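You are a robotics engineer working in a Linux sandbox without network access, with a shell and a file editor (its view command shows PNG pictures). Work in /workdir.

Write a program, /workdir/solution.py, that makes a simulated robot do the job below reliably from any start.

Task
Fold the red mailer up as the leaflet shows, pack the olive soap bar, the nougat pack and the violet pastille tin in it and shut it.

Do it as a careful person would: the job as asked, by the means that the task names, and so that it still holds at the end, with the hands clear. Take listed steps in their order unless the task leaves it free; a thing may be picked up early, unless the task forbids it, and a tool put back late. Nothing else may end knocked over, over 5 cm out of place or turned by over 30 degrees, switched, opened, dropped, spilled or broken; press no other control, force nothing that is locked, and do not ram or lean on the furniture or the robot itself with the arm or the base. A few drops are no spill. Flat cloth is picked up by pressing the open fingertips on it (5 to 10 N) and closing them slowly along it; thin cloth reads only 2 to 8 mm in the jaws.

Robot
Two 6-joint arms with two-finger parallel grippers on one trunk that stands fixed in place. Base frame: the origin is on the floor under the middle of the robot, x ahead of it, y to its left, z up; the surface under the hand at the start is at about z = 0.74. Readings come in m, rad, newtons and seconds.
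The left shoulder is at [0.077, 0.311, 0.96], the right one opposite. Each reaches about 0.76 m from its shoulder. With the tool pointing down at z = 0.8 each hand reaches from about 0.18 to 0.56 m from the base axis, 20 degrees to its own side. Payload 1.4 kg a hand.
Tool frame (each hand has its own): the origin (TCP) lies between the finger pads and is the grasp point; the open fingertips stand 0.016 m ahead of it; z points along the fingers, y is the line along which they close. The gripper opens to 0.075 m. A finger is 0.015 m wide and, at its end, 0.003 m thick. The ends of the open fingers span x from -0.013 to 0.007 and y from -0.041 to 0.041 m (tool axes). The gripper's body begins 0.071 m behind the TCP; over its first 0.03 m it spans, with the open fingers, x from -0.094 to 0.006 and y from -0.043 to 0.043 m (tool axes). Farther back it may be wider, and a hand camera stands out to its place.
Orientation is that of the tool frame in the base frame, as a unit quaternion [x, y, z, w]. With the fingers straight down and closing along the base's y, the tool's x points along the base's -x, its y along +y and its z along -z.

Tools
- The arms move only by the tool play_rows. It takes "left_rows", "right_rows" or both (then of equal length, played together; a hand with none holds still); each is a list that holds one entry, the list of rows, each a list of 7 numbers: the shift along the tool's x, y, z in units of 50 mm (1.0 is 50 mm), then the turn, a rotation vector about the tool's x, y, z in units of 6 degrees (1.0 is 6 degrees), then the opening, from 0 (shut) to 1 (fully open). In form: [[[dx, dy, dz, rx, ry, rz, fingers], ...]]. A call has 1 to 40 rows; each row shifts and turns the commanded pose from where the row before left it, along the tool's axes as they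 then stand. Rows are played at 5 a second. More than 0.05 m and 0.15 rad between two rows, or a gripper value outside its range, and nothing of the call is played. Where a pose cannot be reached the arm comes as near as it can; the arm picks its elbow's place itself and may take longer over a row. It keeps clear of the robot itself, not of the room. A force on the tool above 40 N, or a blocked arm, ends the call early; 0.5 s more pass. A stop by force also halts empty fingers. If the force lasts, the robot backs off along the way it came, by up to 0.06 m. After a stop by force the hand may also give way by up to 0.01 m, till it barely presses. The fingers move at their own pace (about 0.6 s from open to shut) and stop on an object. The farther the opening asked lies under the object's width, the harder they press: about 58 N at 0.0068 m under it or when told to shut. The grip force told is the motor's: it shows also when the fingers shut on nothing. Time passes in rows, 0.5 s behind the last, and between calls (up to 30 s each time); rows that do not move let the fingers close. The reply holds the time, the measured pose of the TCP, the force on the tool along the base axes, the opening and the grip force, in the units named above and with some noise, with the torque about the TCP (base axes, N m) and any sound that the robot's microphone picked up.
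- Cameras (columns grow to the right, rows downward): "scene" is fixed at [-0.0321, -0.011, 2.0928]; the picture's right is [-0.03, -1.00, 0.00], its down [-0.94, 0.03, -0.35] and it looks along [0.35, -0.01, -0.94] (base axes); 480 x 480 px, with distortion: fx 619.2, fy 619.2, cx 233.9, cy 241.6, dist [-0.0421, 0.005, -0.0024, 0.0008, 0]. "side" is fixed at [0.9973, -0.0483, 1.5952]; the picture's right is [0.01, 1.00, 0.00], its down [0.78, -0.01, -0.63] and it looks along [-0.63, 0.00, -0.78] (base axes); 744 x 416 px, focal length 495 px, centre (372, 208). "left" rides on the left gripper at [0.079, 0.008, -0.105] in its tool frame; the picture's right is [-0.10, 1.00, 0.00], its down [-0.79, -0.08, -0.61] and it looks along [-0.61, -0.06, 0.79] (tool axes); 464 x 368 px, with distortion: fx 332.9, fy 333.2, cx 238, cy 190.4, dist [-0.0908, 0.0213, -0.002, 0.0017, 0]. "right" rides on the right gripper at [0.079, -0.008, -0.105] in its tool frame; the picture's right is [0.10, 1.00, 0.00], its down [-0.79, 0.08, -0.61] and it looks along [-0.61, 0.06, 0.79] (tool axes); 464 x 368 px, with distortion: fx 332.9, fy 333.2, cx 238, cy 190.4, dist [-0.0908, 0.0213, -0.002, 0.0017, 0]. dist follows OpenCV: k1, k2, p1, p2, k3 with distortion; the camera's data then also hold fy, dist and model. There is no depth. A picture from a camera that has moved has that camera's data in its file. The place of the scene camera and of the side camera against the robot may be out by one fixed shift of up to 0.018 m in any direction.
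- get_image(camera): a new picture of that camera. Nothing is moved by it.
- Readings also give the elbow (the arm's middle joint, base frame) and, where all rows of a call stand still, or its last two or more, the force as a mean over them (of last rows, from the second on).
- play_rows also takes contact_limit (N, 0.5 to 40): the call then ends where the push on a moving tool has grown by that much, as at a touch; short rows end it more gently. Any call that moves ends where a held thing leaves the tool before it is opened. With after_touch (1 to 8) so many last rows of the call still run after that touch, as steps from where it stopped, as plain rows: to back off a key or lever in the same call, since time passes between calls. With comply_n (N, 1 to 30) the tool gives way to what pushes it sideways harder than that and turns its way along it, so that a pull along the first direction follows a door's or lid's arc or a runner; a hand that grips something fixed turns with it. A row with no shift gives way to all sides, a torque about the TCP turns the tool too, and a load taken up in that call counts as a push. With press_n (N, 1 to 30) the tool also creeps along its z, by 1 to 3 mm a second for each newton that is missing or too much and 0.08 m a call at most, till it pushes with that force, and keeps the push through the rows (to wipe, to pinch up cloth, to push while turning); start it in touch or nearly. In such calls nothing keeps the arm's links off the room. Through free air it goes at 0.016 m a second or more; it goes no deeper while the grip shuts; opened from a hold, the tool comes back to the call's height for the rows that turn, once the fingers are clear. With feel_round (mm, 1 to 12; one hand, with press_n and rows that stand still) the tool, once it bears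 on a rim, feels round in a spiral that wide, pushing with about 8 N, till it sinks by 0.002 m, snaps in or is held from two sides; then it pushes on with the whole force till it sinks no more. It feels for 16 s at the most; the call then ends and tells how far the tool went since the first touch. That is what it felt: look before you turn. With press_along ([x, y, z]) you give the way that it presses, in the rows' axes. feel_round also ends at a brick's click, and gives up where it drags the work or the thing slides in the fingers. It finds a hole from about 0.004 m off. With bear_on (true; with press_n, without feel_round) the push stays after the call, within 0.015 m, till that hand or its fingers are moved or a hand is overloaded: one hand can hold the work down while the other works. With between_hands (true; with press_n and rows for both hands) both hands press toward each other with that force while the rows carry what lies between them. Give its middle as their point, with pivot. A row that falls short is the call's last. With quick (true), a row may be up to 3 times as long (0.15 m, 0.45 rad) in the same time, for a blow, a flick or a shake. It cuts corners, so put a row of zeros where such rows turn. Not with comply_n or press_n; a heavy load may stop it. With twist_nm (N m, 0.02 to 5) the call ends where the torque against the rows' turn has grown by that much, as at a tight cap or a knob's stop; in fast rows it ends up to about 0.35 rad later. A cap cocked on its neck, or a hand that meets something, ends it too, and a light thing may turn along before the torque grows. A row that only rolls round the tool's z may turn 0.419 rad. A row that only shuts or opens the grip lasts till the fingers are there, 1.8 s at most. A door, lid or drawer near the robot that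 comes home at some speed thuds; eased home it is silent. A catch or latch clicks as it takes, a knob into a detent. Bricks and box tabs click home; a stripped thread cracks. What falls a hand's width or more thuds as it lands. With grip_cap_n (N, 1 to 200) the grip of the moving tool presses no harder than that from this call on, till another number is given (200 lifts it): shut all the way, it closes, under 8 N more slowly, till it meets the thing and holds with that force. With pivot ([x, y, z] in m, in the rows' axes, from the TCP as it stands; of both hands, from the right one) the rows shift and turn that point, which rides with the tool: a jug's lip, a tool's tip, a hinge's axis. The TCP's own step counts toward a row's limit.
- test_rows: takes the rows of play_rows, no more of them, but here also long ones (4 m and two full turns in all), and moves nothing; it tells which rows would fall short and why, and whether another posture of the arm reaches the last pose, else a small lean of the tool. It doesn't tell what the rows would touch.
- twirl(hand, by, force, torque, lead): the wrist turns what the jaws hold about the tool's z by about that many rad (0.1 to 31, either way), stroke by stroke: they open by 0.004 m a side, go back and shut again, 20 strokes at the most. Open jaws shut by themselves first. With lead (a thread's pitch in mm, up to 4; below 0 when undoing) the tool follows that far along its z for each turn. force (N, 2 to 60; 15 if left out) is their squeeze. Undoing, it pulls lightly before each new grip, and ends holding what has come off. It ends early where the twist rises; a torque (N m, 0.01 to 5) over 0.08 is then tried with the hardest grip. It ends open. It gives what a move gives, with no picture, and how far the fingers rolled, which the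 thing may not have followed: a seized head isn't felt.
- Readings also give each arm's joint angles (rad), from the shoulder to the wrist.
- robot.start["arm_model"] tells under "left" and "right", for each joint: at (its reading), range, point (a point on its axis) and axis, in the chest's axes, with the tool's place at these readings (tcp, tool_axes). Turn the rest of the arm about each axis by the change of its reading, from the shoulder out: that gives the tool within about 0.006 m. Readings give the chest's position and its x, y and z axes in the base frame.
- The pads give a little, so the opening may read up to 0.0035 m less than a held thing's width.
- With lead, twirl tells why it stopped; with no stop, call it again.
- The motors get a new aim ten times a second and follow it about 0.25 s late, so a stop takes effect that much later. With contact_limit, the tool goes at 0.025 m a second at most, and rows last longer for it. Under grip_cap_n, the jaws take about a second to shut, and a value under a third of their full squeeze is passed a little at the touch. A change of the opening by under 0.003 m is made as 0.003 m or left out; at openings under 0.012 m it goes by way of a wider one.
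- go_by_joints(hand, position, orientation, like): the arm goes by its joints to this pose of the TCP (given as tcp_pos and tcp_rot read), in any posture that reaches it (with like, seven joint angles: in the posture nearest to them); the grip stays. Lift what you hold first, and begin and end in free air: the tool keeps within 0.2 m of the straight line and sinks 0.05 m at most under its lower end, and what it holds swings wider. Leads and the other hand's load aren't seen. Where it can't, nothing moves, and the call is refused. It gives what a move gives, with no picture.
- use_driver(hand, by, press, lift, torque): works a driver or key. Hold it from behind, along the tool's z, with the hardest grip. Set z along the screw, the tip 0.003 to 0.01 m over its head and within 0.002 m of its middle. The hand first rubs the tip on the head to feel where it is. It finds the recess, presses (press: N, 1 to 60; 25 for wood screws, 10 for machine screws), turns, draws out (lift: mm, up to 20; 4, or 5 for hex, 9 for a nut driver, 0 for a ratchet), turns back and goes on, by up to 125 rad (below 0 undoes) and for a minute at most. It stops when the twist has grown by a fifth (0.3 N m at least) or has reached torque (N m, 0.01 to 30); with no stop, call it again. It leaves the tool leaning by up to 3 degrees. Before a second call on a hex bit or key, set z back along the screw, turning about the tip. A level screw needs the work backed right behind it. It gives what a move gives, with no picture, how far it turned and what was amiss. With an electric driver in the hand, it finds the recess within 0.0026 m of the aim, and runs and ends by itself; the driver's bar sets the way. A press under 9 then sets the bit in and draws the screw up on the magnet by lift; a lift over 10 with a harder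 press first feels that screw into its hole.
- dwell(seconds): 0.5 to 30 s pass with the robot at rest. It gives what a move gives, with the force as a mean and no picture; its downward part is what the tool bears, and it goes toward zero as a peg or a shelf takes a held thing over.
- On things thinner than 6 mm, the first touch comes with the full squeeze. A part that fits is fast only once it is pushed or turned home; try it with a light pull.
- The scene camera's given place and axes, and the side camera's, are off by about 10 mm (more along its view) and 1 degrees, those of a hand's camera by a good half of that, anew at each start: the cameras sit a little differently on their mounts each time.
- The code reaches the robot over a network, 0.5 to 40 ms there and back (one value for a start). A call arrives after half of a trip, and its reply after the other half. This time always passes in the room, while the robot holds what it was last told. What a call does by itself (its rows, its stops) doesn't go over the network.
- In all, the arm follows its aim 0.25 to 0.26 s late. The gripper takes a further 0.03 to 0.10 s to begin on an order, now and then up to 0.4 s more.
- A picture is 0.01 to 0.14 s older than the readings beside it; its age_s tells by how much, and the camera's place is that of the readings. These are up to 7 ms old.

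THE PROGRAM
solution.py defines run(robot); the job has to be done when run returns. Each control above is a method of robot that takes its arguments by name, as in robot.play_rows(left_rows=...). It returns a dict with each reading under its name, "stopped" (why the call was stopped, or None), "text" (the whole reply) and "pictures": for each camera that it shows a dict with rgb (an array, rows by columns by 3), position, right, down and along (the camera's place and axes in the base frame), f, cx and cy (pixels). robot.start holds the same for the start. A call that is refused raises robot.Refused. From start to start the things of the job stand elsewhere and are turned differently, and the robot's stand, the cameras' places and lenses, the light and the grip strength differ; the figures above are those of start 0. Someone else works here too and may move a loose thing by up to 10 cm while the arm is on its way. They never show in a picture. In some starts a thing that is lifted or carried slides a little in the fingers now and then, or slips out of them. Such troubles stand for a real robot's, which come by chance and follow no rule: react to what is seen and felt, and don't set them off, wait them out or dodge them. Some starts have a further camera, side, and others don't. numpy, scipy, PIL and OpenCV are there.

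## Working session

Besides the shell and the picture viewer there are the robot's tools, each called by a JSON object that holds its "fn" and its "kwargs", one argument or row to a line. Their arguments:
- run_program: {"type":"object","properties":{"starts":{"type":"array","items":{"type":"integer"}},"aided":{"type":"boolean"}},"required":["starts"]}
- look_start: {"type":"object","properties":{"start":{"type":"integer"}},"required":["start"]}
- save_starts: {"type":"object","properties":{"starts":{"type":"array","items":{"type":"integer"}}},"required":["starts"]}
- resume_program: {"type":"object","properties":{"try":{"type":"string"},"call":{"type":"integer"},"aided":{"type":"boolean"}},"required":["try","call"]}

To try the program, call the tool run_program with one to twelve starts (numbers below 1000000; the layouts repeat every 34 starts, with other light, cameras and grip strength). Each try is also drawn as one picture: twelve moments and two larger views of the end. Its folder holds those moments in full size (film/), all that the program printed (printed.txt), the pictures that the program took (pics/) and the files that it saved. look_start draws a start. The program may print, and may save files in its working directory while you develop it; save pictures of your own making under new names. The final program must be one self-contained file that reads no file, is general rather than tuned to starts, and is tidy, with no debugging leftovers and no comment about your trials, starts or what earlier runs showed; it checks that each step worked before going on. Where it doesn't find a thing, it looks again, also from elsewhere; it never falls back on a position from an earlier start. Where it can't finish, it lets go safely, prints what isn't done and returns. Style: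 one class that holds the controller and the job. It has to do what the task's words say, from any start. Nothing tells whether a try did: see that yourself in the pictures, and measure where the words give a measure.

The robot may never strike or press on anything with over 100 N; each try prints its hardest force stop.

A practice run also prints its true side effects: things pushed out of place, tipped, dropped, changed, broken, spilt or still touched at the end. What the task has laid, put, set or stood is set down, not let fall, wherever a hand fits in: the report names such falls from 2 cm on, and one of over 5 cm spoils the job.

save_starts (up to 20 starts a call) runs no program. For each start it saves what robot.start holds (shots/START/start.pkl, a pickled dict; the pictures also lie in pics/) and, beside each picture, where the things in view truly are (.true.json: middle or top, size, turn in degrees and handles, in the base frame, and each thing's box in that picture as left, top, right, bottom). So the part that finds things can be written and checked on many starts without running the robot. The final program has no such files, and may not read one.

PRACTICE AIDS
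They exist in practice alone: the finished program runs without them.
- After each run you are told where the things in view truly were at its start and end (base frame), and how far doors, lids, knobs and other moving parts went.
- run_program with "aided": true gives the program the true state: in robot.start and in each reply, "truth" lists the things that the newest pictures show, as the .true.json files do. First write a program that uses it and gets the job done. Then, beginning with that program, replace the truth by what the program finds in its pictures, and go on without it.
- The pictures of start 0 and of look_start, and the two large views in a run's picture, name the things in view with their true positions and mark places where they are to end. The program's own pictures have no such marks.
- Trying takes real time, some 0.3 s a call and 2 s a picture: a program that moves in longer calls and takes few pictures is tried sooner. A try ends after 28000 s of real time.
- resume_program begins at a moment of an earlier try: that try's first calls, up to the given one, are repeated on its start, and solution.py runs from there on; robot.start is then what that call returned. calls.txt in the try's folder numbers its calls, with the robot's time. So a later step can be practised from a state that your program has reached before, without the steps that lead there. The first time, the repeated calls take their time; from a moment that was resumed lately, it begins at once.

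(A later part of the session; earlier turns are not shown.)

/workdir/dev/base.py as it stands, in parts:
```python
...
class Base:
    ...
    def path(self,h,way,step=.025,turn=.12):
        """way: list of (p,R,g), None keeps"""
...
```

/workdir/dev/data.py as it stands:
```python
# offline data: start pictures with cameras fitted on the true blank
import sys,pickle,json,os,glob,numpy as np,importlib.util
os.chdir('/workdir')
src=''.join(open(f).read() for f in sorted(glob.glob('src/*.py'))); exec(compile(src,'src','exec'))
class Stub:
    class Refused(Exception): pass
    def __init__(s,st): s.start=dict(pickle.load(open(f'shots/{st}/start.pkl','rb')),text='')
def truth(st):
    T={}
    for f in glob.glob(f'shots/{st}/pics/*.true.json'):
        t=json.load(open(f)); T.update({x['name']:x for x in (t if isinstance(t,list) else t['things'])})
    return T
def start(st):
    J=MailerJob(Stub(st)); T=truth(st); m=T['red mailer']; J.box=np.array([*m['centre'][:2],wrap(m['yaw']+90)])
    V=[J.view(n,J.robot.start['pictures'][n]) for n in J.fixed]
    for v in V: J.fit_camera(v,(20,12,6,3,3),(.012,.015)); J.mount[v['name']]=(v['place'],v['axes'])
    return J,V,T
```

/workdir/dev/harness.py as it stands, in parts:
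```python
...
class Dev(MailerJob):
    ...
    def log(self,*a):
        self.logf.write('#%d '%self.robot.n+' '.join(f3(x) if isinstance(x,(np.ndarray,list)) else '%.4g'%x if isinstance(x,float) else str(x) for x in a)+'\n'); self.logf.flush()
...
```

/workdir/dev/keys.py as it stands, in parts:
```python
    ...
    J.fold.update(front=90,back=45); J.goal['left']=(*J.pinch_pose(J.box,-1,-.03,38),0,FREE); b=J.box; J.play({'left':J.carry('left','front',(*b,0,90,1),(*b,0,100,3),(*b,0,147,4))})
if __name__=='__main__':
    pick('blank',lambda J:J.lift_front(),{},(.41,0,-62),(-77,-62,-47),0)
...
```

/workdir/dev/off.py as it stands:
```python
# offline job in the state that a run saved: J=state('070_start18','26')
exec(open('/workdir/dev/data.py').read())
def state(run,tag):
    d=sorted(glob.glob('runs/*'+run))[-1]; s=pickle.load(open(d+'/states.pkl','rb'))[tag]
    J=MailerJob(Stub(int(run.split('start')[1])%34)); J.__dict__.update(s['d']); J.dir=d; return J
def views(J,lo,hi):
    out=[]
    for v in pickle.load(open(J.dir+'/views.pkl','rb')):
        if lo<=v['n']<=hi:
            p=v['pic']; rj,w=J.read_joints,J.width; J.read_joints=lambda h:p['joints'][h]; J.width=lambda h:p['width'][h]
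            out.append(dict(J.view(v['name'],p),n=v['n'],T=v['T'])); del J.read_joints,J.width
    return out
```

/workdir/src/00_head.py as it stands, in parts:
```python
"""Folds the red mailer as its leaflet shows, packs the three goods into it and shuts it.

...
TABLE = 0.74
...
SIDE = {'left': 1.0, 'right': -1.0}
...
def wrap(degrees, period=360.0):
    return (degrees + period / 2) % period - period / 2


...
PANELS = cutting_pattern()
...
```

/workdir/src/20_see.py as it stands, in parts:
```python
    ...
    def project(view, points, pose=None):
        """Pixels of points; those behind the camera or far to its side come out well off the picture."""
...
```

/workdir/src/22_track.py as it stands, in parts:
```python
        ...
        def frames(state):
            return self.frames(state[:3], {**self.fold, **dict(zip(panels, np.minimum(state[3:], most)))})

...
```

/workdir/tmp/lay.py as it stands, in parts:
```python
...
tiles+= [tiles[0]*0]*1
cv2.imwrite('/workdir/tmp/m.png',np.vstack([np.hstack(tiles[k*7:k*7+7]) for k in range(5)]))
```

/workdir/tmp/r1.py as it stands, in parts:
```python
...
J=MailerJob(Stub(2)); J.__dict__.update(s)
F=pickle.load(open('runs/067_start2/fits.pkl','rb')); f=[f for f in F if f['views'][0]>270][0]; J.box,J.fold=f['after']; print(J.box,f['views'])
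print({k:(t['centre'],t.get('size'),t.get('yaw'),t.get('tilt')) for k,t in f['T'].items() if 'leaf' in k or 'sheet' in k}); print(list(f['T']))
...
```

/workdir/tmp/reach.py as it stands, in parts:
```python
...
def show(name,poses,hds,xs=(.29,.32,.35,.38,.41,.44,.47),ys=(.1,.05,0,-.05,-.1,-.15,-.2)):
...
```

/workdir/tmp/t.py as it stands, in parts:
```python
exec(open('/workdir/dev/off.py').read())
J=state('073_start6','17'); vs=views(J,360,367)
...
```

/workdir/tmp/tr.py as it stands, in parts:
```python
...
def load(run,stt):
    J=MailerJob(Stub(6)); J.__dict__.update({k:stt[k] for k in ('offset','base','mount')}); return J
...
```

View /workdir/runs/074_start8/film.png

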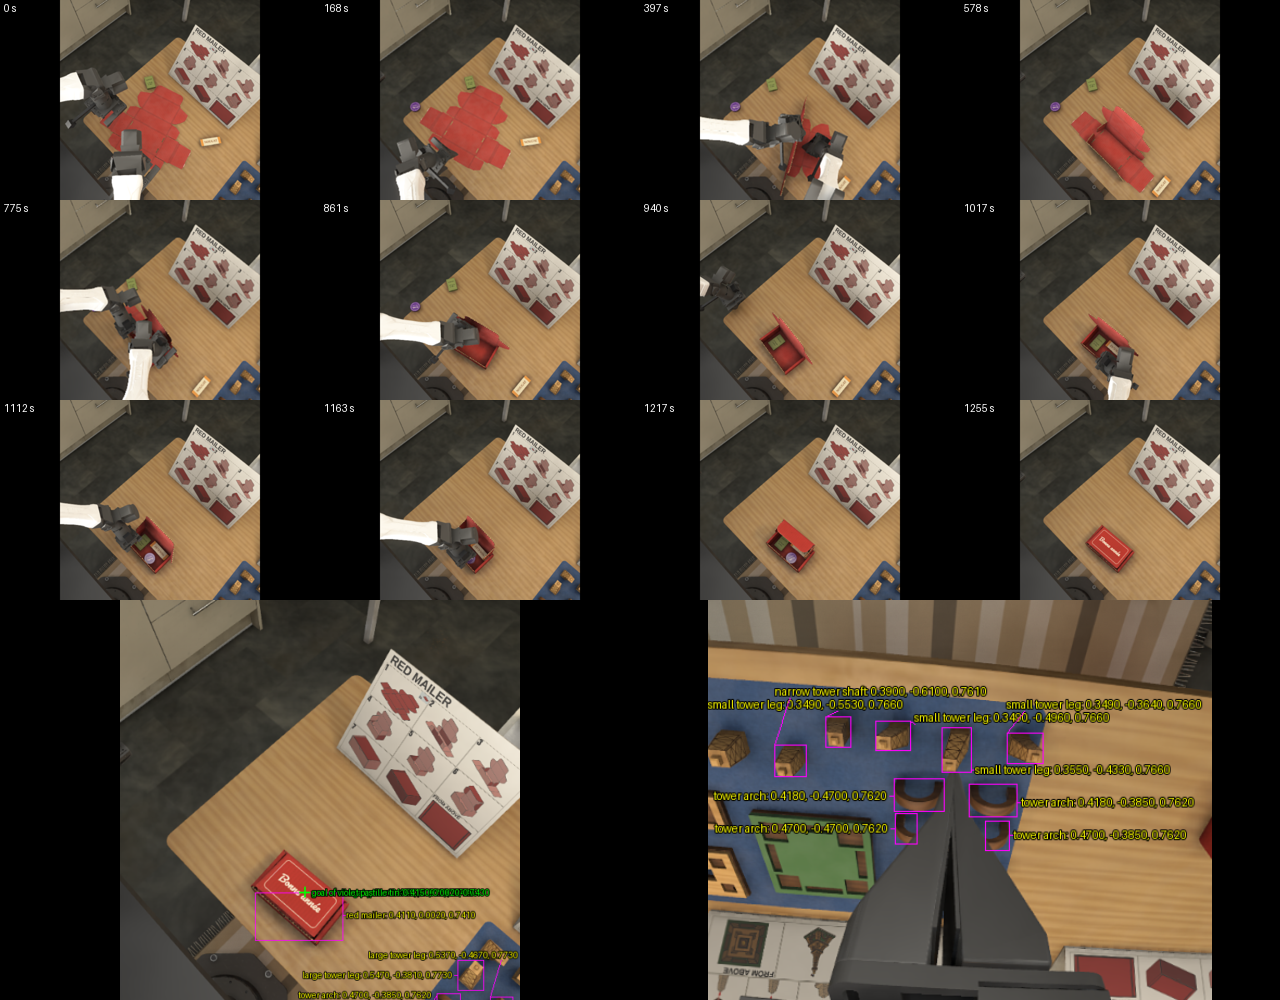

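```bash
cd /workdir && cat > dev/ends.py <<'EOF'
# ends.py RUN [starts] : last scene+side pictures of each start, cropped round the mailer
import sys,glob,os,cv2,numpy as np,pickle
run=sys.argv[1]; want=sys.argv[2].split(',') if len(sys.argv)>2 and sys.argv[2]!='.' else None
tiles=[]
for d in sorted(glob.glob(f'/workdir/runs/{run}_*')):
    n=d.split('start')[-1]
    if want and n not in want: continue
    col=[]
    for cam,h in (('scene',60),('side',75)):
        fs=sorted(glob.glob(d+f'/pics/*_{cam}.png'),key=lambda f:int(os.path.basename(f).split('_')[0]))
        if not fs: col.append(np.zeros((240,240,3),'u1')); continue
        im=cv2.imread(fs[-1]); f=im.astype('f')+4
        red=(np.log(f[...,2]/f[...,1])>.7)&(f[...,2]>50)
        k,lab,st,cen=cv2.connectedComponentsWithStats(cv2.morphologyEx(red.astype('u1'),cv2.MORPH_CLOSE,np.ones((9,9))))
        i=1+st[1:,4].argmax(); x,y=cen[i].astype(int)
        p=cv2.copyMakeBorder(im,h,h,h,h,0)[y:y+2*h,x:x+2*h]
        col.append(cv2.resize(p,(240,240),interpolation=cv2.INTER_CUBIC))
    t=np.vstack(col); cv2.putText(t,n,(3,16),0,.6,(0,255,255),2); tiles.append(t)
while len(tiles)>6 and len(tiles)%6: tiles.append(np.zeros_like(tiles[0]))
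cv2.imwrite('/workdir/tmp/m.png',np.vstack([np.hstack(tiles[i:i+6]) for i in range(0,len(tiles),6)]))
EOF
python3 dev/ends.py 074 8,28,18,2,6
```

```text
(no output)
```

View /workdir/tmp/m.png

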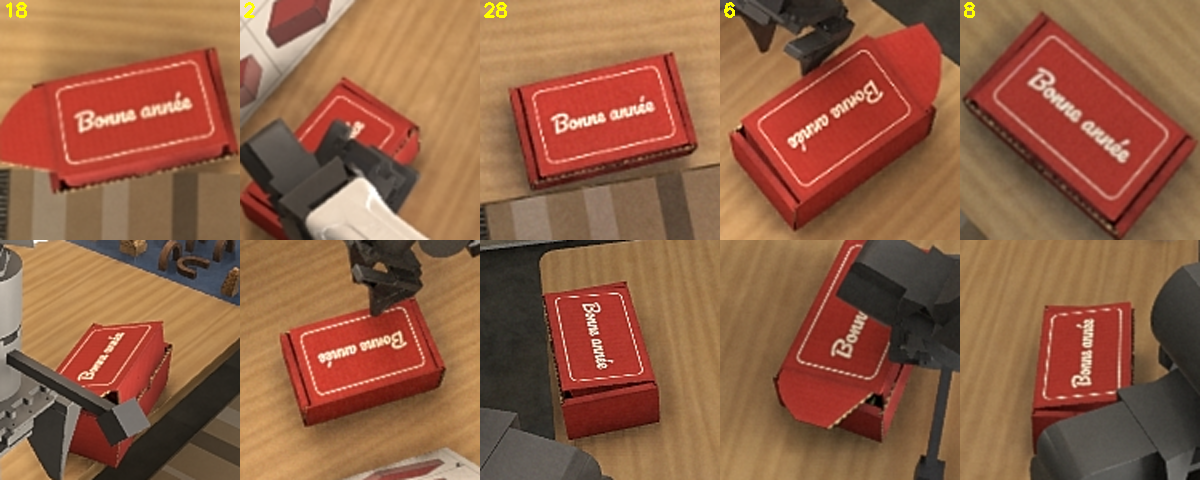

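```bash
cd /workdir
dev/tr 074_start2 492 506 l; dev/tr 074_start28 474 485 l;  dev/tr 074_start8 591 602 l; python3 - <<'EOF'
import pickle
for s in (8,28,2,18):
    V=pickle.load(open(f'/workdir/runs/074_start{s}/views.pkl','rb'))
    print(s,[(v['n'],v['name'][:2],v['T']['lid']['now'],v['age']['lid']) for v in V[-14:] if v['age']['lid']==v['n']])
    print({k:(t.get('now'),V[-1]['age'][k]) for k,t in V[-1]['T'].items() if k in('lid','flap','left wing','right wing')})
EOF
```

```text
#493 l at [35 12 190] err [-1 0 -1] F [3 -2 0] cmdF [0 0 0] w 56.1
#496 l at [-28 12 82] err [-6 -0 -2] F [-3 4 4] cmdF [0 -0 -4] w 34.5
#497 l at [-28 11 82] err [-5 -1 -2] F [-1 0 3] cmdF [0 -0 -3] w 34.5
#498 l at [-26 12 82] err [-4 0 -2] F [1 -2 1] cmdF [1 -0 -2] w 34.5
#499 l at [-26 12 82] err [-4 0 -2] F [-2 1 1] cmdF [1 -0 -2] w 34.3
#500 l at [-48 15 73] err [2 3 3] F [-3 2 13] cmdF [-0 -0 -9] w 68.4
#501 l at [-49 15 73] err [1 3 3] F [-4 3 13] cmdF [-0 -0 -9] w 68.4
#502 l at [-48 11 131] err [2 -1 2] F [4 -4 1] cmdF [0 0 0] w 68.6
#475 l at [37 12 193] err [2 -0 0] F [3 -1 2] cmdF [0 0 0] w 56.2
#478 l at [-22 13 83] err [1 1 0] F [-1 0 6] cmdF [0 -0 -4] w 35.3
#479 l at [-47 15 73] err [4 3 4] F [-1 2 15] cmdF [-0 0 -9] w 70.8
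#480 l at [-47 15 72] err [4 3 3] F [-2 3 14] cmdF [-0 0 -9] w 71.0
#481 l at [-49 14 125] err [1 2 -4] F [-1 0 -1] cmdF [0 0 0] w 71.0
#592 l at [29 12 195] err [1 -0 1] F [-0 0 2] cmdF [0 0 0] w 56.2
#595 l at [-27 14 81] err [-2 2 2] F [-0 1 4] cmdF [0 -0 -4] w 35.9
#596 l at [-51 17 73] err [2 5 7] F [-4 2 15] cmdF [-0 0 -9] w 70.8
#597 l at [-51 16 73] err [2 4 7] F [-4 2 14] cmdF [-0 0 -9] w 70.8
#598 l at [-53 13 124] err [1 1 -2] F [-0 1 -3] cmdF [0 0 0] w 71.0
8 [(568, 'sc', -1.2, 568), (569, 'si', -1.2, 569), (577, 'sc', -1.0, 577), (578, 'si', -1.0, 578), (593, 'sc', 0.3, 593), (594, 'si', 0.3, 594)]
{'left wing': (89.7, 594), 'lid': (0.3, 594), 'right wing': (90.2, 594), 'flap': (78.8, 594)}
28 [(460, 'sc', -1.0, 460), (461, 'si', -1.0, 461), (476, 'sc', 0.2, 476), (477, 'si', 0.2, 477), (492, 'sc', 87.3, 492), (493, 'si', 87.3, 493)]
{'left wing': (88.9, 502), 'lid': (87.3, 493), 'right wing': (88.9, 493), 'flap': (91.1, 493)}
2 [(530, 'sc', 73.7, 530), (531, 'si', 73.7, 531), (540, 'sc', 78.7, 540), (541, 'si', 78.7, 541), (559, 'sc', 84.2, 559), (560, 'si', 84.2, 560), (573, 'sc', 83.1, 573), (574, 'si', 83.1, 574)]
{'right wing': (88.9, 574), 'lid': (83.1, 574), 'flap': (95.7, 574), 'left wing': (90.5, 574)}
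18 [(551, 'sc', -3.0, 551), (552, 'si', -3.0, 552), (560, 'sc', -2.8, 560), (561, 'si', -2.8, 561), (579, 'sc', -2.1, 579), (580, 'si', -2.1, 580)]
{'left wing': (-8.1, 589), 'lid': (-2.1, 580), 'flap': (76.2, 580), 'right wing': (88.2, 580)}
```

```bash
cd /workdir && cat dev/x25.py | head -60; grep -n "" runs/064_start6/log.txt | tail -22 | cut -c1-220
```

```text
def press(J,h,b=None):
    s=SIDE[h]; R=J.aim(0,33,0); b=s*.09 if b is None else b
    J.travel(h,(J.at(0,b,.082),R,0.),-.02*UP); J.settle(h); J.move(h,(J.at(0,b,.069),),(None,None,None,-16*UP),step=.005); J.wait(.5); J.st('press',h)
    J.shift(h,.05*UP); see(J,'','side')
def flap_pose(J,h,F,P,L=0,op=0.,back=0.):
    s=SIDE[h]; fr,og=J.frames(fold={**J.fold,'flap':F,'lid':L})['flap']
    R=fr@turn('y',90)@J.lean(-90*s,P)
    return og+fr@[.2216+.012,s*.015,0]-back*R[:,2],R,op
def flap(J,h,P=36,top=78):
    s=SIDE[h]; A=turn('z',J.box[2])[:,0]; L=J.fold['lid']
    first=flap_pose(J,h,0,P,L,op=.5); J.travel(h,first,.07*first[1][:,2]); J.settle(h,.002); J.st('at',h); see(J,'','side')
    J.grip(h,0.); J.st('pinch',h); J.move(h,(None,None,None,-7*UP))
    K=[(0,0,7),(20,2.5,7),(45,1.5,6),(top,.5,4)]
    for i in range(3):
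        J.play({h:[(*flap_pose(J,h,F,P,L),f*A-d*UP) for F,f,d in J.between(K[i:i+2],[5,1,2])]}); J.fold['flap']=K[i+1][0]; J.st('F%d'%K[i+1][0],h); see(J,'','side')
    J.wait(3)
    J.play({h:[(*flap_pose(J,h,F,P,L),-d*UP) for F,d in J.between([(top,4),(42,0)],[6,2])]})
    def upper(F,l,tau,d,w,down,back):
        fr,og=J.frames(fold={**J.fold,'flap':F,'lid':L+l})['flap']; R=J.aim(-90*s,P,s*tau)
        p=og+fr@[.2216+d,s*.015,-.002]
        if tau>F+l: p=p+s*R[:,1]*(.058-d)*np.sin(np.radians(tau-F-l))
        return p-w/2*s*R[:,1],R,w/JAW,-down*UP+back*A
    K=[(36,0,42,.012,.014,0,0),(36,0,42,.052,.014,0,0),(40,1,62,.052,.02,1.5,.5),(66,3,76,.053,.02,4,.5),(90,5,72,.052,.02,4,.5),(110,3,68,.048,.02,3.5,1),(134,1,66,.046,.02,3,2)]; steps=[5,5,5,.008,.008,2,2]
    J.play({h:[upper(*K[0])]*2})
    for i in range(len(K)-1):
        J.play({h:[upper(*k) for k in J.between(K[i:i+2],steps)]}); J.fold['flap']=K[i+1][0]; J.st('F%d'%K[i+1][0],h); see(J,'','side')
    J.wait(8); see(J,'','side'); J.fold['flap']=76
    J.play({h:[upper(*k) for k in J.between([K[-1],(100,1,66,.046,.02,0,0),(64,0,66,.048,.02,0,0),(64,0,66,.085,.02,0,0)],steps)]}); J.st('out',h); see(J,'flap','side')
def wing(J,h,roll=62,end=156):
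    s=SIDE[h]; p=f'{h} wing'; a=.175; yaws=(0,0,16,38)
    K=[(-25,a,s*.128,s*yaws[0],0,-s*roll),(35,a,s*.13,s*yaws[1],0,-s*roll),(90,a,s*.124,s*yaws[2],0,-s*roll),(end,a,s*.124,s*yaws[3],0,-s*roll)]
    first=J.shove(p,K[0])[0]; out=J.aim(*K[0][3:])[:,2]
    J.travel(h,first,.05*out); J.settle(h,.002); J.st('at',h); n=J.crease(p,10)[0][:,2]
    path=J.shove(p,*K[:2]); J.play({h:[(*q,f*n) for q,f in zip(path,np.interp(np.arange(len(path)),[4,len(path)-1],[0,6]))]}); J.st('W35',h); see(J,'','side')
    for f in (9,12):
        if (J.goal[h][0]-J.pose(h)[0])@n<0: break
        J.move(h,(None,None,None,f*n)); J.st('more',h); see(J,'','side')
    for i in (1,2):
        path=J.shove(p,*K[i:i+2]); J.play({h:[(*q,2*J.crease(p,w)[0][:,2]) for q,w in zip(path,np.linspace(K[i][0],K[i+1][0],len(path)))]}); J.fold[p]=K[i+1][0]; J.st('W%d'%K[i+1][0],h); see(J,'','side')
    J.wait(8)
    J.fold[p]=86; J.play({h:J.shove(p,K[3],(80,*K[2][1:]))}); J.shift(h,-.08*J.goal[h][1][:,2]); see(J,'wing','side')
def astride(J,h,L,e,gap,w,tau,fwd=0,down=0,shut=False,P=36):
    s=SIDE[h]; fr,og=J.frames(fold={**J.fold,'lid':L})['lid']; R=J.aim(-90*s,P,s*tau); Y=s*R[:,1]
    p=og+fr@[.2216-e,s*.012,-CARD/2-gap]-w/2*Y
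    return p,R,0. if shut else w/JAW,fwd*fr[:,2]+down*fr@[-1,0,0]
PACK={'olive soap bar':(.046,0,.051,0,33,18,10),'violet pastille tin':(.05,-.019,-.025,0,20,0,10),'nougat pack':(.032,.032,-.021,90,18,22,6.5)}
def pack(J,h,name):
    s=SIDE[h]; w,a,b,yaw,pitch,roll,cap=PACK[name]; t=J.T[name]; c=np.array(t['centre']); c[2]=TABLE+.004+.01*np.sin(np.radians(pitch))
    yaws=[t['yaw']+90+180*k for k in range(-2,3)] if 'tin' not in name else [-20*s]
    py=max(yaws,key=lambda y:J.motor_joints(h,c,J.lean(y,pitch))[1]); R=J.lean(py,pitch); c=c+.003*R[:,0]*[1,1,0]; op=min(1,(w+.026)/JAW)
    J.travel(h,(c+.025*UP,R,op),-.03*UP); J.settle(h); J.move(h,(c,),step=.01); J.grip(h,0.,grip_cap_n=cap); J.shift(h,.06*UP)
    T=turn('z',J.box[2])@(turn('y',-roll) if yaw else turn('x',roll*np.sign(b))); R=T@J.lean(-s*yaw,pitch); p=J.at(a,b,c[2]-TABLE+CARD+.002+w/2*abs(np.sin(np.radians(roll))))+.003*R[:,0]*[1,1,0]
    down=-T[:,2]*[.6,.6,0]-UP
    J.travel(h,(p-.085*down,R,0.),-.02*UP); J.settle(h); J.move(h,(p-.01*down,),step=.012); J.move(h,(p,None,None,-2*UP),step=.005); J.st('down',h); see(J,'','side')
    J.move(h,(None,None,(w+.007)/JAW,FREE),(None,)); J.move(h,(p-.1*down,),step=.012); J.grip(h,.5,grip_cap_n=200); J.park(h); sync(J); J.log(J.local(np.array(J.T[name]['centre'])),J.T[name]['yaw']-J.box[2],J.T[name]['tilt'])

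def tuck(J,h,L,F,tau,d,down,fwd,P=36):
    s=SIDE[h]; fr=J.frames(fold={**J.fold,'lid':L,'flap':F}); R=J.aim(-90*s,P,s*tau); Y=s*R[:,1]
    p=fr['flap'][1]+fr['flap'][0]@[.2216+d,s*.012,-.002]; n=fr['lid'][0][:,2]; w=min(.056,((p-fr['lid'][1])@n+.002)/(-Y@n)+max(0,115-F)*.0006)
    return p+w/2*Y,R,w/JAW,fr['lid'][0]@[-down,0,fwd]
7:#525 MARK astride
8:#526 L6 l at [20.4 11.9 142.2] err [-11.5 -0.1 -5.6] F [-2 2 3] w 31.5
9:#527   = x M [0.407 -0.007 0.741] 0 t0 back=91 flap=130 front=90 LBE=90? LFE=90? LI=86? LO=90 LT=93 LW=89 lid=9 RBE=90? RFE=90? RI=87 RO=90 RT=92 RW=87
10:#528 L20 l at [7.2 10.9 136.1] err [-6.1 -1.1 -1.2] F [5 -2 6] w 32.8
11:#529   = x M [0.406 -0.007 0.741] 0 t0 back=91 flap=129 front=90 LBE=90? LFE=90? LI=86? LO=90 LT=93 LW=89 lid=18 RBE=90? RFE=90? RI=87 RO=90 RT=92 RW=87
12:#530 L40 l at [-13.5 11.6 114.3] err [-5.9 -0.4 -3.1] F [3 -1 5] w 34.5
13:#531   = x M [0.405 -0.007 0.741] 0 t0 back=91 flap=130 front=90 LBE=90? LFE=90? LI=86? LO=90 LT=93 LW=89 lid=39 RBE=90? RFE=90? RI=87? RO=90 RT=92 RW=88
14:#532 L56 l at [-26.9 13.4 90.5] err [-7.4 1.4 -7.7] F [0 -0 4] w 35.7
15:#533   = x M [0.405 -0.007 0.741] 0 t0 back=91 flap=125 front=90 LBE=90? LFE=90? LI=86? LO=90 LT=93 LW=89 lid=62 RBE=90? RFE=90? RI=87? RO=90 RT=92 RW=88
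16:#534 L72 l at [-30.5 13.6 71.2] err [-5.9 1.6 -5.7] F [-2 0 4] w 36.7
17:#535   = x M [0.406 -0.007 0.741] 0 t0 back=91 flap=122 front=90 LBE=90? LFE=90? LI=86? LO=90 LT=93 LW=89 lid=77 RBE=90? RFE=90? RI=87? RO=90 RT=92 RW=89
18:#535 MARK in
19:#536 L74 l at [-39.3 13.4 75.8] err [-2.8 1.4 -5.3] F [0 -1 2] w 45.5
20:#537   = x M [0.404 -0.006 0.741] 0 t0 back=91 flap=100 front=89 LBE=90? LFE=90? LI=86? LO=90 LT=93 LW=89 lid=78 RBE=90? RFE=90? RI=87? RO=90 RT=92 RW=89
21:#538 L78 l at [-53.8 14.7 72.1] err [-5.5 2.7 -6.7] F [-1 1 1] w 64.8
22:#539   = x M [0.399 -0.005 0.741] 1 t0 back=91 flap=96 front=89 LBE=90? LFE=90? LI=86? LO=90 LT=93 LW=89 lid=83 RBE=90? RFE=90? RI=87? RO=90 RT=92 RW=89
23:#540 L90 l at [-57.1 16.9 63.9] err [-4.1 4.9 -2.8] F [-3 3 13] w 70.7
24:#541   = x M [0.397 -0.004 0.741] 1 t0 back=91 flap=88 front=89 LBE=90? LFE=90? LI=86? LO=90 LT=93 LW=89 lid=92 RBE=90? RFE=90? RI=87? RO=90 RT=92 RW=89
25:#541 MARK down
26:#543   = on M [0.397 -0.004 0.741] 1 t0 back=91 flap=88 front=89 LBE=90? LFE=90? LI=86? LO=90 LT=93 LW=89 lid=92 RBE=90? RFE=90? RI=87? RO=90 RT=92 RW=89
27:#545   = off M [0.398 -0.004 0.741] 1 t0 back=91 flap=88 front=89 LBE=90? LFE=90? LI=86? LO=90 LT=93 LW=89 lid=92 RBE=90? RFE=90? RI=87? RO=90 RT=92 RW=89
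28:#549   = shut M [0.398 -0.004 0.741] 1 t0 back=91? flap=88? front=89? LBE=90? LFE=90? LI=86? LO=90? LT=93 LW=89? lid=92? RBE=90? RFE=90? RI=87? RO=90? RT=92 RW=89?
```

```bash
cd /workdir && dev/tr 074_start2 336 422 | grep -v "at \[[-0-9]* [-0-9]* [12][0-9][0-9]\]" | cut -c1-90
```

```text
#336 l at [-54 -2 42] err [0 -2 3] F [2 -0 1] cmdF [0 0 0] w 2.4
#337 l at [-55 -7 43] err [-1 -7 3] F [-0 -1 2] cmdF [0 0 -1] w 2.4
#344 l at [178 274 56] err [1 -3 2] F [-3 1 0] cmdF [0 0 0] w 74.6
#346 l at [204 261 36] err [4 -2 1] F [-9 2 0] cmdF [0 0 0] w 74.6
#347 l at [197 264 29] err [-4 1 -6] F [9 -2 -2] cmdF [0 0 0] w 74.6
#348 l at [199 262 35] err [-2 -1 0] F [0 -1 -1] cmdF [0 0 0] w 74.6
#349 l at [202 262 38] err [1 -1 3] F [-6 2 1] cmdF [0 0 0] w 74.6
#350 l at [202 264 35] err [1 1 1] F [-4 0 1] cmdF [0 0 0] w 74.6
#351 l at [201 264 35] err [1 0 -0] F [-3 -0 1] cmdF [0 0 0] w 74.6
#352 l at [213 259 7] err [-3 3 -2] F [-4 -0 2] cmdF [0 0 0] w 74.6
#353 l at [214 258 6] err [-2 3 -4] F [-2 1 0] cmdF [0 0 0] w 45.8
#354 l at [211 259 32] err [-5 3 -13] F [-3 1 -2] cmdF [0 0 0] w 45.8
#361 l at [1 42 36] err [0 -3 4] F [-0 -1 0] cmdF [0 0 0] w 45.8
#362 l at [-4 47 21] err [-4 1 -1] F [1 -1 2] cmdF [0 0 -2] w 45.8
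#363 l at [1 44 24] err [1 -3 3] F [3 -3 0] cmdF [0 0 0] w 52.8
#372 l at [-148 334 57] err [-0 3 -3] F [2 -0 0] cmdF [0 0 0] w 74.8
#374 l at [-141 306 34] err [-2 -0 -2] F [-0 3 2] cmdF [0 0 0] w 74.8
#375 l at [-138 307 35] err [1 1 -1] F [-3 -0 1] cmdF [0 0 0] w 74.8
#376 l at [-139 306 35] err [-1 -0 -1] F [2 0 -2] cmdF [0 0 0] w 74.8
#377 l at [-134 295 8] err [2 -1 0] F [-1 1 1] cmdF [0 0 0] w 74.8
#378 l at [-133 296 7] err [2 -0 -1] F [-1 1 -0] cmdF [0 0 0] w 49.1
#379 l at [-135 296 40] err [0 -0 -2] F [2 0 -2] cmdF [0 0 0] w 49.1
#383 l at [-19 -31 97] err [1 -1 -0] F [-6 9 -2] cmdF [0 0 0] w 49.1
#384 l at [-18 -30 98] err [2 -0 1] F [5 -9 1] cmdF [0 0 0] w 49.1
#385 l at [-19 -29 97] err [1 1 -0] F [7 -11 1] cmdF [0 0 0] w 49.1
#386 l at [-21 -29 23] err [-1 1 0] F [1 -2 0] cmdF [0 0 0] w 49.1
#387 l at [-25 -25 10] err [-6 5 -3] F [3 -5 2] cmdF [0 0 -2] w 49.1
#388 l at [-22 -30 13] err [-2 0 1] F [-6 9 2] cmdF [0 0 0] w 57.0
#397 r at [49 -273 63] err [-3 3 3] F [-1 0 0] cmdF [0 0 0] w 74.8
#399 r at [70 -264 35] err [-5 3 -0] F [-4 -1 2] cmdF [0 0 0] w 57.6
#400 r at [77 -268 35] err [2 -1 -1] F [1 1 0] cmdF [0 0 0] w 57.6
#401 r at [76 -267 35] err [1 0 -0] F [1 0 -0] cmdF [0 0 0] w 57.6
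#402 r at [71 -267 34] err [-4 -0 -1] F [3 0 -2] cmdF [0 0 0] w 57.6
#403 r at [75 -267 38] err [0 1 2] F [0 -1 -1] cmdF [0 0 0] w 57.6
#404 r at [74 -268 34] err [-1 -1 -1] F [-6 1 2] cmdF [0 0 0] w 57.6
#405 r at [80 -266 6] err [-4 -2 -1] F [-3 0 0] cmdF [0 0 0] w 57.6
#406 r at [81 -264 6] err [-2 -1 -1] F [-2 0 1] cmdF [0 0 0] w 31.2
#407 r at [80 -264 36] err [-4 -0 -6] F [-0 -0 -1] cmdF [0 0 0] w 31.2
#410 r at [7 -33 95] err [-6 -3 -8] F [1 1 0] cmdF [0 0 0] w 31.2
#414 r at [35 -31 31] err [5 -1 3] F [-2 -0 2] cmdF [0 0 0] w 31.2
#415 r at [27 -35 14] err [-5 -5 -4] F [-3 -1 2] cmdF [0 0 -2] w 31.2
#416 r at [33 -32 18] err [1 -2 -0] F [0 0 0] cmdF [0 0 0] w 39.2
```

```bash
cd /workdir; f() { dev/tr $1 $2 $3 $4 | cut -c1-80; echo; }; f 074_start6 416 429 l; f 074_start18 468 484 l; f 074_start18 492 547 r;  f 074_start28 412 426 l; f 074_start8 532 565 r
```

```text
#418 l at [83 127 126] err [2 -4 4] F [5 2 0] cmdF [0 0 0] w 0.0
#419 l at [81 132 120] err [-1 0 -1] F [-2 -1 0] cmdF [0 0 0] w 0.0
#420 l at [4 122 115] err [-32 -3 -8] F [-5 -0 1] cmdF [-6 -1 0] w 0.0
#421 l at [29 43 131] err [-4 -3 8] F [-4 -0 0] cmdF [2 -1 -0] w 0.0
#422 l at [29 43 131] err [-4 -3 8] F [-4 2 3] cmdF [2 -1 -0] w 0.0
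#423 l at [13 98 122] err [-3 4 -2] F [-2 -0 1] cmdF [0 0 0] w 0.0
#424 l at [-8 175 163] err [-2 4 -4] F [2 -2 -4] cmdF [0 0 0] w 0.0
#425 l at [-7 175 163] err [-1 4 -4] F [1 -0 0] cmdF [0 0 0] w 0.0
#426 l at [-7 175 163] err [-1 4 -4] F [1 -1 -1] cmdF [0 0 0] w 0.0

#473 l at [79 133 117] err [0 1 -6] F [-6 -1 1] cmdF [0 0 0] w 0.0
#474 l at [79 133 122] err [0 1 -1] F [2 1 -1] cmdF [0 0 0] w 0.0
#475 l at [19 120 123] err [-14 -5 0] F [7 3 -2] cmdF [-6 -1 -0] w 0.0
#476 l at [56 65 133] err [26 19 11] F [3 5 0] cmdF [2 -1 0] w 0.0
#477 l at [56 65 133] err [26 19 11] F [2 5 -1] cmdF [2 -1 0] w 0.0
#478 l at [23 97 128] err [10 3 6] F [1 0 -0] cmdF [0 0 0] w 0.0
#479 l at [-8 170 163] err [0 0 -1] F [-0 -2 -1] cmdF [0 0 0] w 0.0
#480 l at [-8 170 163] err [0 0 -1] F [-1 0 -1] cmdF [0 0 0] w 0.0
#481 l at [-8 170 163] err [0 0 -1] F [-0 -1 -0] cmdF [0 0 0] w 0.0

#497 r at [74 -132 129] err [1 -0 4] F [-3 -1 2] cmdF [0 0 0] w 0.0
#498 r at [72 -131 124] err [-1 0 -1] F [0 0 1] cmdF [0 0 0] w 0.0
#499 r at [-8 -114 107] err [-34 11 -13] F [-3 -0 0] cmdF [-6 1 -1] w 0.0
#500 r at [32 -47 124] err [8 -1 5] F [-1 -2 -1] cmdF [2 1 0] w 0.0
#501 r at [32 -47 124] err [8 -1 5] F [0 0 -1] cmdF [2 1 0] w 0.0
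#502 r at [5 -92 117] err [-3 2 -0] F [-5 -0 2] cmdF [0 0 0] w 0.0
#503 r at [-14 -167 155] err [0 3 -5] F [5 2 -3] cmdF [0 0 0] w 0.0
#504 r at [-15 -167 154] err [0 4 -6] F [1 0 -0] cmdF [0 0 0] w 0.0
#505 r at [-14 -167 154] err [0 3 -6] F [1 1 -1] cmdF [0 0 0] w 0.0
#517 r at [77 -131 125] err [0 1 1] F [-8 0 2] cmdF [0 0 0] w 0.0
#518 r at [-4 -113 110] err [-34 13 -11] F [-1 -1 -2] cmdF [-6 1 -0] w 0.0
#519 r at [23 -42 128] err [-4 5 7] F [-3 -2 1] cmdF [2 1 0] w 0.0
#520 r at [24 -42 128] err [-4 5 7] F [-2 -2 1] cmdF [2 1 0] w 0.0
#521 r at [8 -92 120] err [-3 2 -0] F [-0 -0 0] cmdF [0 0 0] w 0.0
#522 r at [-11 -166 159] err [-0 4 -3] F [5 1 -2] cmdF [0 0 0] w 0.0
#523 r at [-11 -166 159] err [0 4 -4] F [2 -1 -1] cmdF [0 0 0] w 0.0
#524 r at [-11 -166 159] err [0 4 -4] F [1 -0 -0] cmdF [0 0 0] w 0.0
#537 r at [82 -131 121] err [-1 1 -1] F [-2 0 1] cmdF [0 0 0] w 0.0
#538 r at [5 -113 116] err [-31 13 -7] F [8 -1 -3] cmdF [-6 1 0] w 0.0
#539 r at [35 -46 123] err [1 0 -1] F [-1 -1 1] cmdF [2 1 -0] w 0.0
#540 r at [35 -46 123] err [1 0 -1] F [-0 -0 1] cmdF [2 1 -0] w 0.0
#541 r at [14 -90 124] err [-2 4 -0] F [3 0 1] cmdF [0 0 0] w 0.0
#542 r at [-7 -167 164] err [-2 4 -3] F [-1 1 -2] cmdF [0 0 0] w 0.0
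#543 r at [-8 -166 163] err [-2 5 -3] F [1 1 -1] cmdF [0 0 0] w 0.0
#544 r at [-8 -166 163] err [-2 5 -3] F [1 1 -2] cmdF [0 0 0] w 0.0

#415 l at [86 130 126] err [2 -1 4] F [-2 1 0] cmdF [0 0 0] w 0.0
#416 l at [84 132 120] err [0 1 -2] F [-0 0 1] cmdF [0 0 0] w 0.0
#417 l at [5 122 112] err [-33 -4 -10] F [2 1 -0] cmdF [-6 -1 0] w 0.0
#418 l at [39 51 124] err [4 4 1] F [-6 5 2] cmdF [2 -1 -0] w 0.0
#419 l at [37 49 125] err [2 3 2] F [-2 1 1] cmdF [2 -1 -0] w 0.0
#420 l at [16 94 123] err [-3 -0 -0] F [-2 1 1] cmdF [0 0 0] w 0.0
#421 l at [-5 170 162] err [-1 -0 -4] F [4 -2 -2] cmdF [0 0 0] w 0.0
#422 l at [-5 170 161] err [-1 -0 -4] F [1 -0 -1] cmdF [0 0 0] w 0.0
#423 l at [-5 170 161] err [-1 -0 -4] F [1 -1 0] cmdF [0 0 0] w 0.0

#535 r at [82 -132 124] err [3 -1 2] F [1 -1 1] cmdF [0 0 0] w 0.0
#536 r at [78 -132 122] err [-1 -1 -1] F [2 -1 1] cmdF [0 0 0] w 0.0
#537 r at [8 -121 111] err [-24 5 -12] F [3 -1 -1] cmdF [-6 1 -0] w 0.0
#538 r at [20 -39 128] err [-9 8 5] F [1 1 -1] cmdF [2 1 0] w 0.0
#539 r at [20 -39 128] err [-9 8 6] F [-3 -0 2] cmdF [2 1 0] w 0.0
#540 r at [4 -93 121] err [-9 1 -2] F [-2 -0 0] cmdF [0 0 0] w 0.0
#541 r at [-11 -168 163] err [-2 2 -2] F [1 1 -2] cmdF [0 0 0] w 0.0
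#542 r at [-12 -169 162] err [-3 1 -3] F [1 0 -1] cmdF [0 0 0] w 0.0
#543 r at [-12 -169 162] err [-3 1 -2] F [-0 0 -1] cmdF [0 0 0] w 0.0
#554 r at [76 -131 120] err [-2 1 -4] F [3 -0 -0] cmdF [0 0 0] w 0.0
#555 r at [77 -130 123] err [-1 1 0] F [-6 2 0] cmdF [0 0 0] w 0.0
#556 r at [7 -117 117] err [-25 8 -5] F [3 -1 -2] cmdF [-6 1 -0] w 0.0
#557 r at [31 -46 125] err [2 0 3] F [-2 -1 -0] cmdF [2 1 0] w 0.0
#558 r at [31 -46 125] err [2 0 3] F [0 -1 -0] cmdF [2 1 0] w 0.0
#559 r at [11 -93 123] err [-1 1 1] F [-0 0 -2] cmdF [0 0 0] w 0.0
#560 r at [-11 -168 163] err [-1 2 -1] F [0 2 -3] cmdF [0 0 0] w 0.0
#561 r at [-11 -168 163] err [-1 3 -1] F [0 1 -1] cmdF [0 0 0] w 0.0
#562 r at [-10 -168 164] err [-0 2 -0] F [-0 -0 -1] cmdF [0 0 0] w 0.0
```

```bash
cd /workdir && cat > dev/show.py <<'EOF'
# show.py RUN_startN:call[,call..] ... : views of the fits that ended at these calls, with fitted (yellow) and true (cyan) outlines
exec(open('/workdir/dev/off.py').read())
import sys
def true_state(f,J):
    m=f['T']['red mailer']; box=np.array([m['centre'][0]-.002,m['centre'][1],wrap(m['yaw']+90)]); fold=dict(f['after'][1])
    for k in fold:
        if k in f['T'] and k!='floor': fold[k]=f['T'][k]['now']
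    return box,fold
def draw(J,v,states,size=260,half=.17):
    c=J.project(v,np.r_[states[0][0][:2],TABLE+.06]); h=half*v['f']/np.linalg.norm(np.r_[states[0][0][:2],TABLE+.06]-v['place']); k=size/2/h
    if v['name'] in SIDE: c=np.array([232,184]); h=232; k=size/2/h
    M=np.array([[k,0,size/2-k*c[0]],[0,k,size/2-k*c[1]]]); im=cv2.warpAffine(v['rgb'][...,::-1].copy(),M,(size,size),flags=cv2.INTER_CUBIC)
    for (box,fold),col in zip(states,((0,255,255),(255,255,0))):
        for n,(R,o) in J.frames(box,fold).items():
            if col[0] and np.abs(J.frames(*states[0])[n][0]-R).max()<.15: continue
            p=J.project(v,PANELS[n][3]@R.T+o)@M[:,:2].T+M[:,2]; cv2.polylines(im,[np.round(p*8).astype('i')],True,col,1,cv2.LINE_AA,3)
    cv2.putText(im,'%d %s'%(v['n'],v['name']),(3,12),0,.4,(255,255,255),1); return im
def last_state(run):
    d=sorted(glob.glob('runs/*'+run))[-1]; return state(run,list(pickle.load(open(d+'/states.pkl','rb')))[-1])
if __name__=='__main__':
    tiles=[]
    for arg in sys.argv[1:]:
        run,calls=arg.split(':'); J=last_state(run); F=pickle.load(open(J.dir+'/fits.pkl','rb'))
        for c in calls.split(','):
            f=min(F,key=lambda f:abs(max(f['views'])-int(c)))
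            tiles+=[draw(J,v,[f['after']]+([true_state(f,J)] if 'red mailer' in f['T'] else [])) for v in views(J,min(f['views']),max(f['views'])) if v['n'] in f['views']]
    while len(tiles)>4 and len(tiles)%4: tiles.append(np.zeros_like(tiles[0]))
    cv2.imwrite('/workdir/tmp/m.png',np.vstack([np.hstack(tiles[i:i+4]) for i in range(0,len(tiles),4)]))
EOF
python3 dev/show.py 074_start6:429 074_start18:484,589 074_start8:602
```

```text
(no output)
```

View /workdir/tmp/m.png

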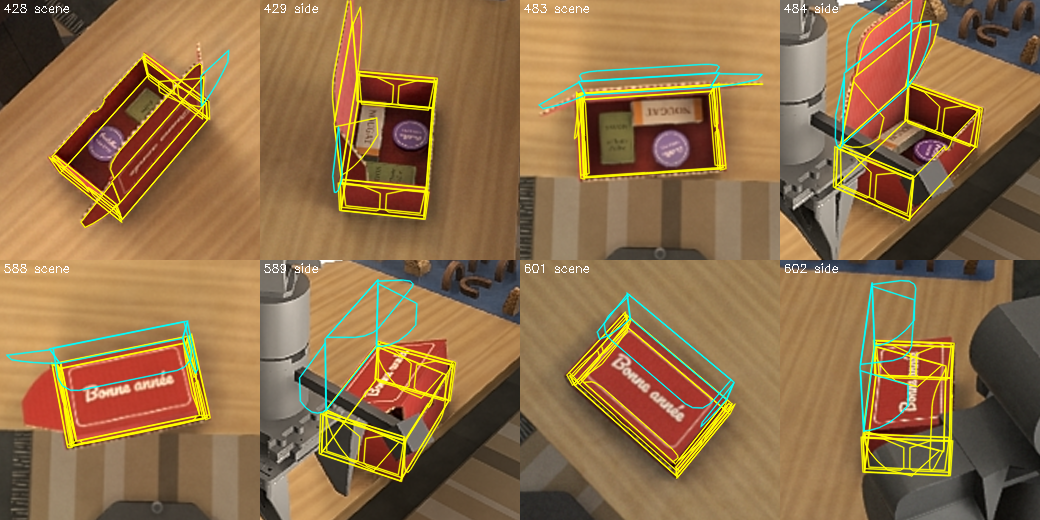

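```bash
cd /workdir && dev/lg 074 15,4 'locking' | cut -c1-520; dev/lg 074 14 | cut -c1-420; dev/lg 074 8 | head -12 | cut -c1-300
```

```text
== 074_start15
#187 13 locking right wall | = B(410 7 -1) | = B(414 36 -9) d(-6 -4 -1) | = B(414 38 -9) e(0 3 -1) RFE=86 RO=48 | ~ SOUND click, click | = B(413 37 -9) back=88 RBE=90 RO=90 RT=78/90 RI=101/90 | = B(413 37 -9) RO=?/90 RT=?/90 RI=?/90
#232 14 locking left wall | = B(413 37 -9) RT=93 RI=86/90 | = B(417 -37 4) | = B(418 -38 4) LO=?/10 LT=26/1
#253 !! While locking the left wall: the left side panel slid off the finger | = B(394 -76 6) d(-24 -38 2)
#269 18 locking left wall | = B(400 -72 7) d(6 4 2) | = B(420 -43 3) | = B(420 -43 3) LO=?/8 LT=31/15
#288 !! While locking the left wall: the left side panel slid off the finger | = B(397 -78 3) d(-24 -34 -0)
#302 22 locking left wall | = B(405 -73 5) d(8 5 2) | = B(418 -43 3) | = B(418 -42 2) LO=?/8
#323 !! While locking the left wall: the left side panel slid off the finger | = B(391 -78 6) d(-27 -36 4)
#337 26 locking left wall | = B(398 -74 8) d(7 4 2) | = B(419 -44 4) | = B(419 -43 3) LO=?/7
#361 !! While locking the left wall: the left side panel slid off the finger | ABORT mishaps | clock 717.3 real 1177 cpu 55
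== 074_start4
#244 14 locking right wall | = B(410 85 -0) | = B(419 80 -8) d(-11 0 0) | = B(419 81 -8) RFE=87/81 RO=48/52 RT=12/0 | ~ STOP stopped in row 2 (right hand): the held thing left the tool; the commanded pose is now the measured one [] | ~ STOP stopped in row 2 (right hand): the held thing left the tool; the commanded pose is now the measured one [] | ~ STOP stopped in row 2 (right hand): the held thing left the tool; the commanded pose is now the measured one [] | = B(423 75 -8) d(3 -6 -0) e(4 19 1) tilt11 back=83 LFE
#295 15 locking right wall
#295 !! While locking the right wall: the mailer is out of reach | = B(92 85 -2) e(-141 518 -27) tilt69 RO=17/71 RT=25/6 RI=91/30
#307 19 locking right wall
#307 !! While locking the right wall: the mailer is out of reach | = B(92 85 -2) e(-140 518 -26) tilt69 RO=17/71 RT=25/6 RI=91/30
#317 23 locking right wall
#317 !! While locking the right wall: the mailer is out of reach | = B(92 85 -2) e(-140 518 -26) tilt69 RO=17/71 RT=25/6 RI=91/30
#327 27 locking right wall
#327 !! While locking the right wall: the mailer is out of reach | ABORT mishaps | clock 613.8 real 968 cpu 59
== 074_start14
#36 5 moving soap bar aside | o soap r e(-4 4 0)
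#40 !! While moving the soap bar aside: the soap bar is no longer where it was | = B(528 -177 167) 
#54 9 moving soap bar aside | o soap r e(-4 3 -0)
#76 10 moving pastille tin aside
#99 11 turning blank | = B(474 -113 -76) d(2 -56 35) e(-58 49 110)
#109 12 turning blank | = B(399 -26 -63) d(8 -21 -0) e(-78 37 112)
#117 13 raising front wall | = B(405 -33 -66) d(6 -7 -3) e(-72 30 109)
#135 !! While raising the front wall: the front edge slid off the finger | = B(404 -29 -64) d(5 -3 -0) e(-68 44 113) LW=0/42
#149 17 raising front wall | = B(399 -31 -64) d(-5 -2 -0) e(-73 42 113) front=0/33 back=0/15 RBE=0/-10 RW=0/107
#156 !! While raising the front wall: the front wall is not in the jaws | = B(405 -34 -65) e(-67 39 112) LW=0/42
#170 21 raising front wall | = B(395 -30 -59) d(-10 4 5) e(-77 43 118) front=0/31 flap=0/10 RBE=0/-10 RW=0/107
#175 !! While raising the front wall: the mailer is no longer where it was | ABORT mishaps | clock 262.2 real 317 cpu 40
== 074_start8
#0 1 finding blank | ~ UNREACH right [.4684 -.0315 .8708] -.005537 [.3544 1.134 .5446 1.393 .966 -.0587]
#30 !! While finding the blank: the cameras do not agree on the blank
#34 2 finding blank | ~ UNREACH right [.4682 -.0319 .8708] -.005588 [.354 1.135 .5445 1.395 .9658 -.0606]
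#62 !! While finding the blank: the cameras do not agree on the blank
#65 3 finding blank | ~ UNREACH right [.4683 -.0316 .8708] -.00547 [.3539 1.135 .5446 1.394 .9658 -.0598]
#93 !! While finding the blank: the cameras do not agree on the blank
#96 4 finding blank | ~ UNREACH right [.4685 -.0314 .8709] -.005522 [.3544 1.134 .5446 1.393 .9663 -.0592]
#130 8 moving soap bar aside
#139 9 moving nougat pack aside
#161 10 turning blank | = B(402 57 -33) d(-0 -9 31)
#170 11 turning blank | = B(410 56 -57) d(-3 -5 19)
```

```bash
cd /workdir && dev/tr 074_start14 99 110 | cut -c1-90; dev/tx 074_start14 104 105 | cut -c1-420; python3 dev/show.py 074_start14:53,109 074_start4:288,295
```

```text
#100 l at [62 -73 24] err [-3 2 9] F [-3 0 1] cmdF [0 0 0] w 0.0
#101 l at [65 -75 15] err [-0 0 -0] F [10 -5 2] cmdF [0 0 0] w 0.0
#102 l at [65 -75 15] err [-0 -0 0] F [3 -0 1] cmdF [0 0 0] w 0.0
#102 r at [101 59 20] err [-9 -1 5] F [-0 1 0] cmdF [0 0 0] w 0.0
#103 l at [65 -75 15] err [-0 -0 0] F [3 -1 0] cmdF [0 0 0] w 0.0
#103 r at [110 61 14] err [0 1 -1] F [-0 -0 1] cmdF [0 0 0] w 0.0
#104 l at [67 -63 4] err [2 12 1] F [-5 -1 7] cmdF [4 -1 -7] w 0.0
#104 r at [127 29 3] err [17 -31 -0] F [7 -4 13] cmdF [-4 1 -7] w 0.0
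#105 l at [62 -76 26] err [-3 -1 -7] F [2 6 -2] cmdF [0 0 0] w 0.0
#105 r at [111 56 27] err [1 -4 -6] F [-1 1 -1] cmdF [0 0 0] w 0.0
#106 r at [111 56 27] err [1 -4 -6] F [0 1 0] cmdF [0 0 0] w 0.0
#110 l at [-56 46 15] err [-1 1 0] F [-1 -1 1] cmdF [0 0 0] w 0.0
#104
clock: 159.3
left_tcp_pos: [0.3895, -0.0901, 0.7606]
left_tcp_rot: [0.168, 0.957, -0.183, 0.15]
left_ft_force: [0.9, 4.7, 6.8]
left_torque: [0.09, -0.18, 0.05]
left_grip_width: 0.0
left_grip_force: 41.4
left_joint angles: [0.791, 0.894, 0.0, 1.485, 0.3, 1.452, 0.473]
left_elbow: [0.219, 0.139, 1.125]
right_tcp_pos: [0.4578, -0.1891, 0.7575]
right_tcp_rot: [-0.203, 0.962, 0.16, 0.09]
right_ft_force: [-6.6, -5.4, 12.6]
right_torque: [-0.1, 0.24, 0.04]
right_grip_width: 0.0
right_grip_force: 41.0
right_joint angles: [0.164, 0.796, 0.0, 1.648, 0.525, 1.243, -0.223]
right_elbow: [0.266, -0.2661, 1.145]
left joints allow a turn about the tool's z of: [2.618, -1.571]
right joints allow a turn about the tool's z of: [2.269, -1.745]
chest position: [-0.0002, 0.0, 0.9602]
chest axes: [[1.0, 0.0, 0.0003], [0.0, 1.0, 0.0], [-0.0003, 0.0, 1.0]]
#105
clock: 160.8
left_tcp_pos: [0.3794, -0.0808, 0.7832]
left_tcp_rot: [0.163, 0.965, -0.168, 0.118]
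left_ft_force: [5.2, -4.5, -2.1]
left_torque: [0.01, -0.05, 0.02]
left_grip_width: 0.0
left_grip_force: 40.8
left_joint angles: [0.787, 0.848, 0.0, 1.449, 0.452, 1.438, 0.482]
left_elbow: [0.2139, 0.145, 1.134]
right_tcp_pos: [0.4867, -0.1845, 0.7815]
right_tcp_rot: [-0.21, 0.954, 0.159, 0.146]
right_ft_force: [0.7, 0.3, -0.7]
right_torque: [0.03, 0.0, -0.03]
right_grip_width: 0.0
right_grip_force: 40.8
right_joint angles: [0.162, 0.754, 0.0, 1.618, 0.482, 1.239, -0.222]
right_elbow: [0.2579, -0.2679, 1.1532]
left joints allow a turn about the tool's z of: [2.618, -1.571]
right joints allow a turn about the tool's z of: [2.269, -1.745]
chest position: [-0.0, 0.0, 0.9602]
chest axes: [[1.0, 0.0, 0.0], [0.0, 1.0, 0.0], [0.0, 0.0, 1.0]]
```

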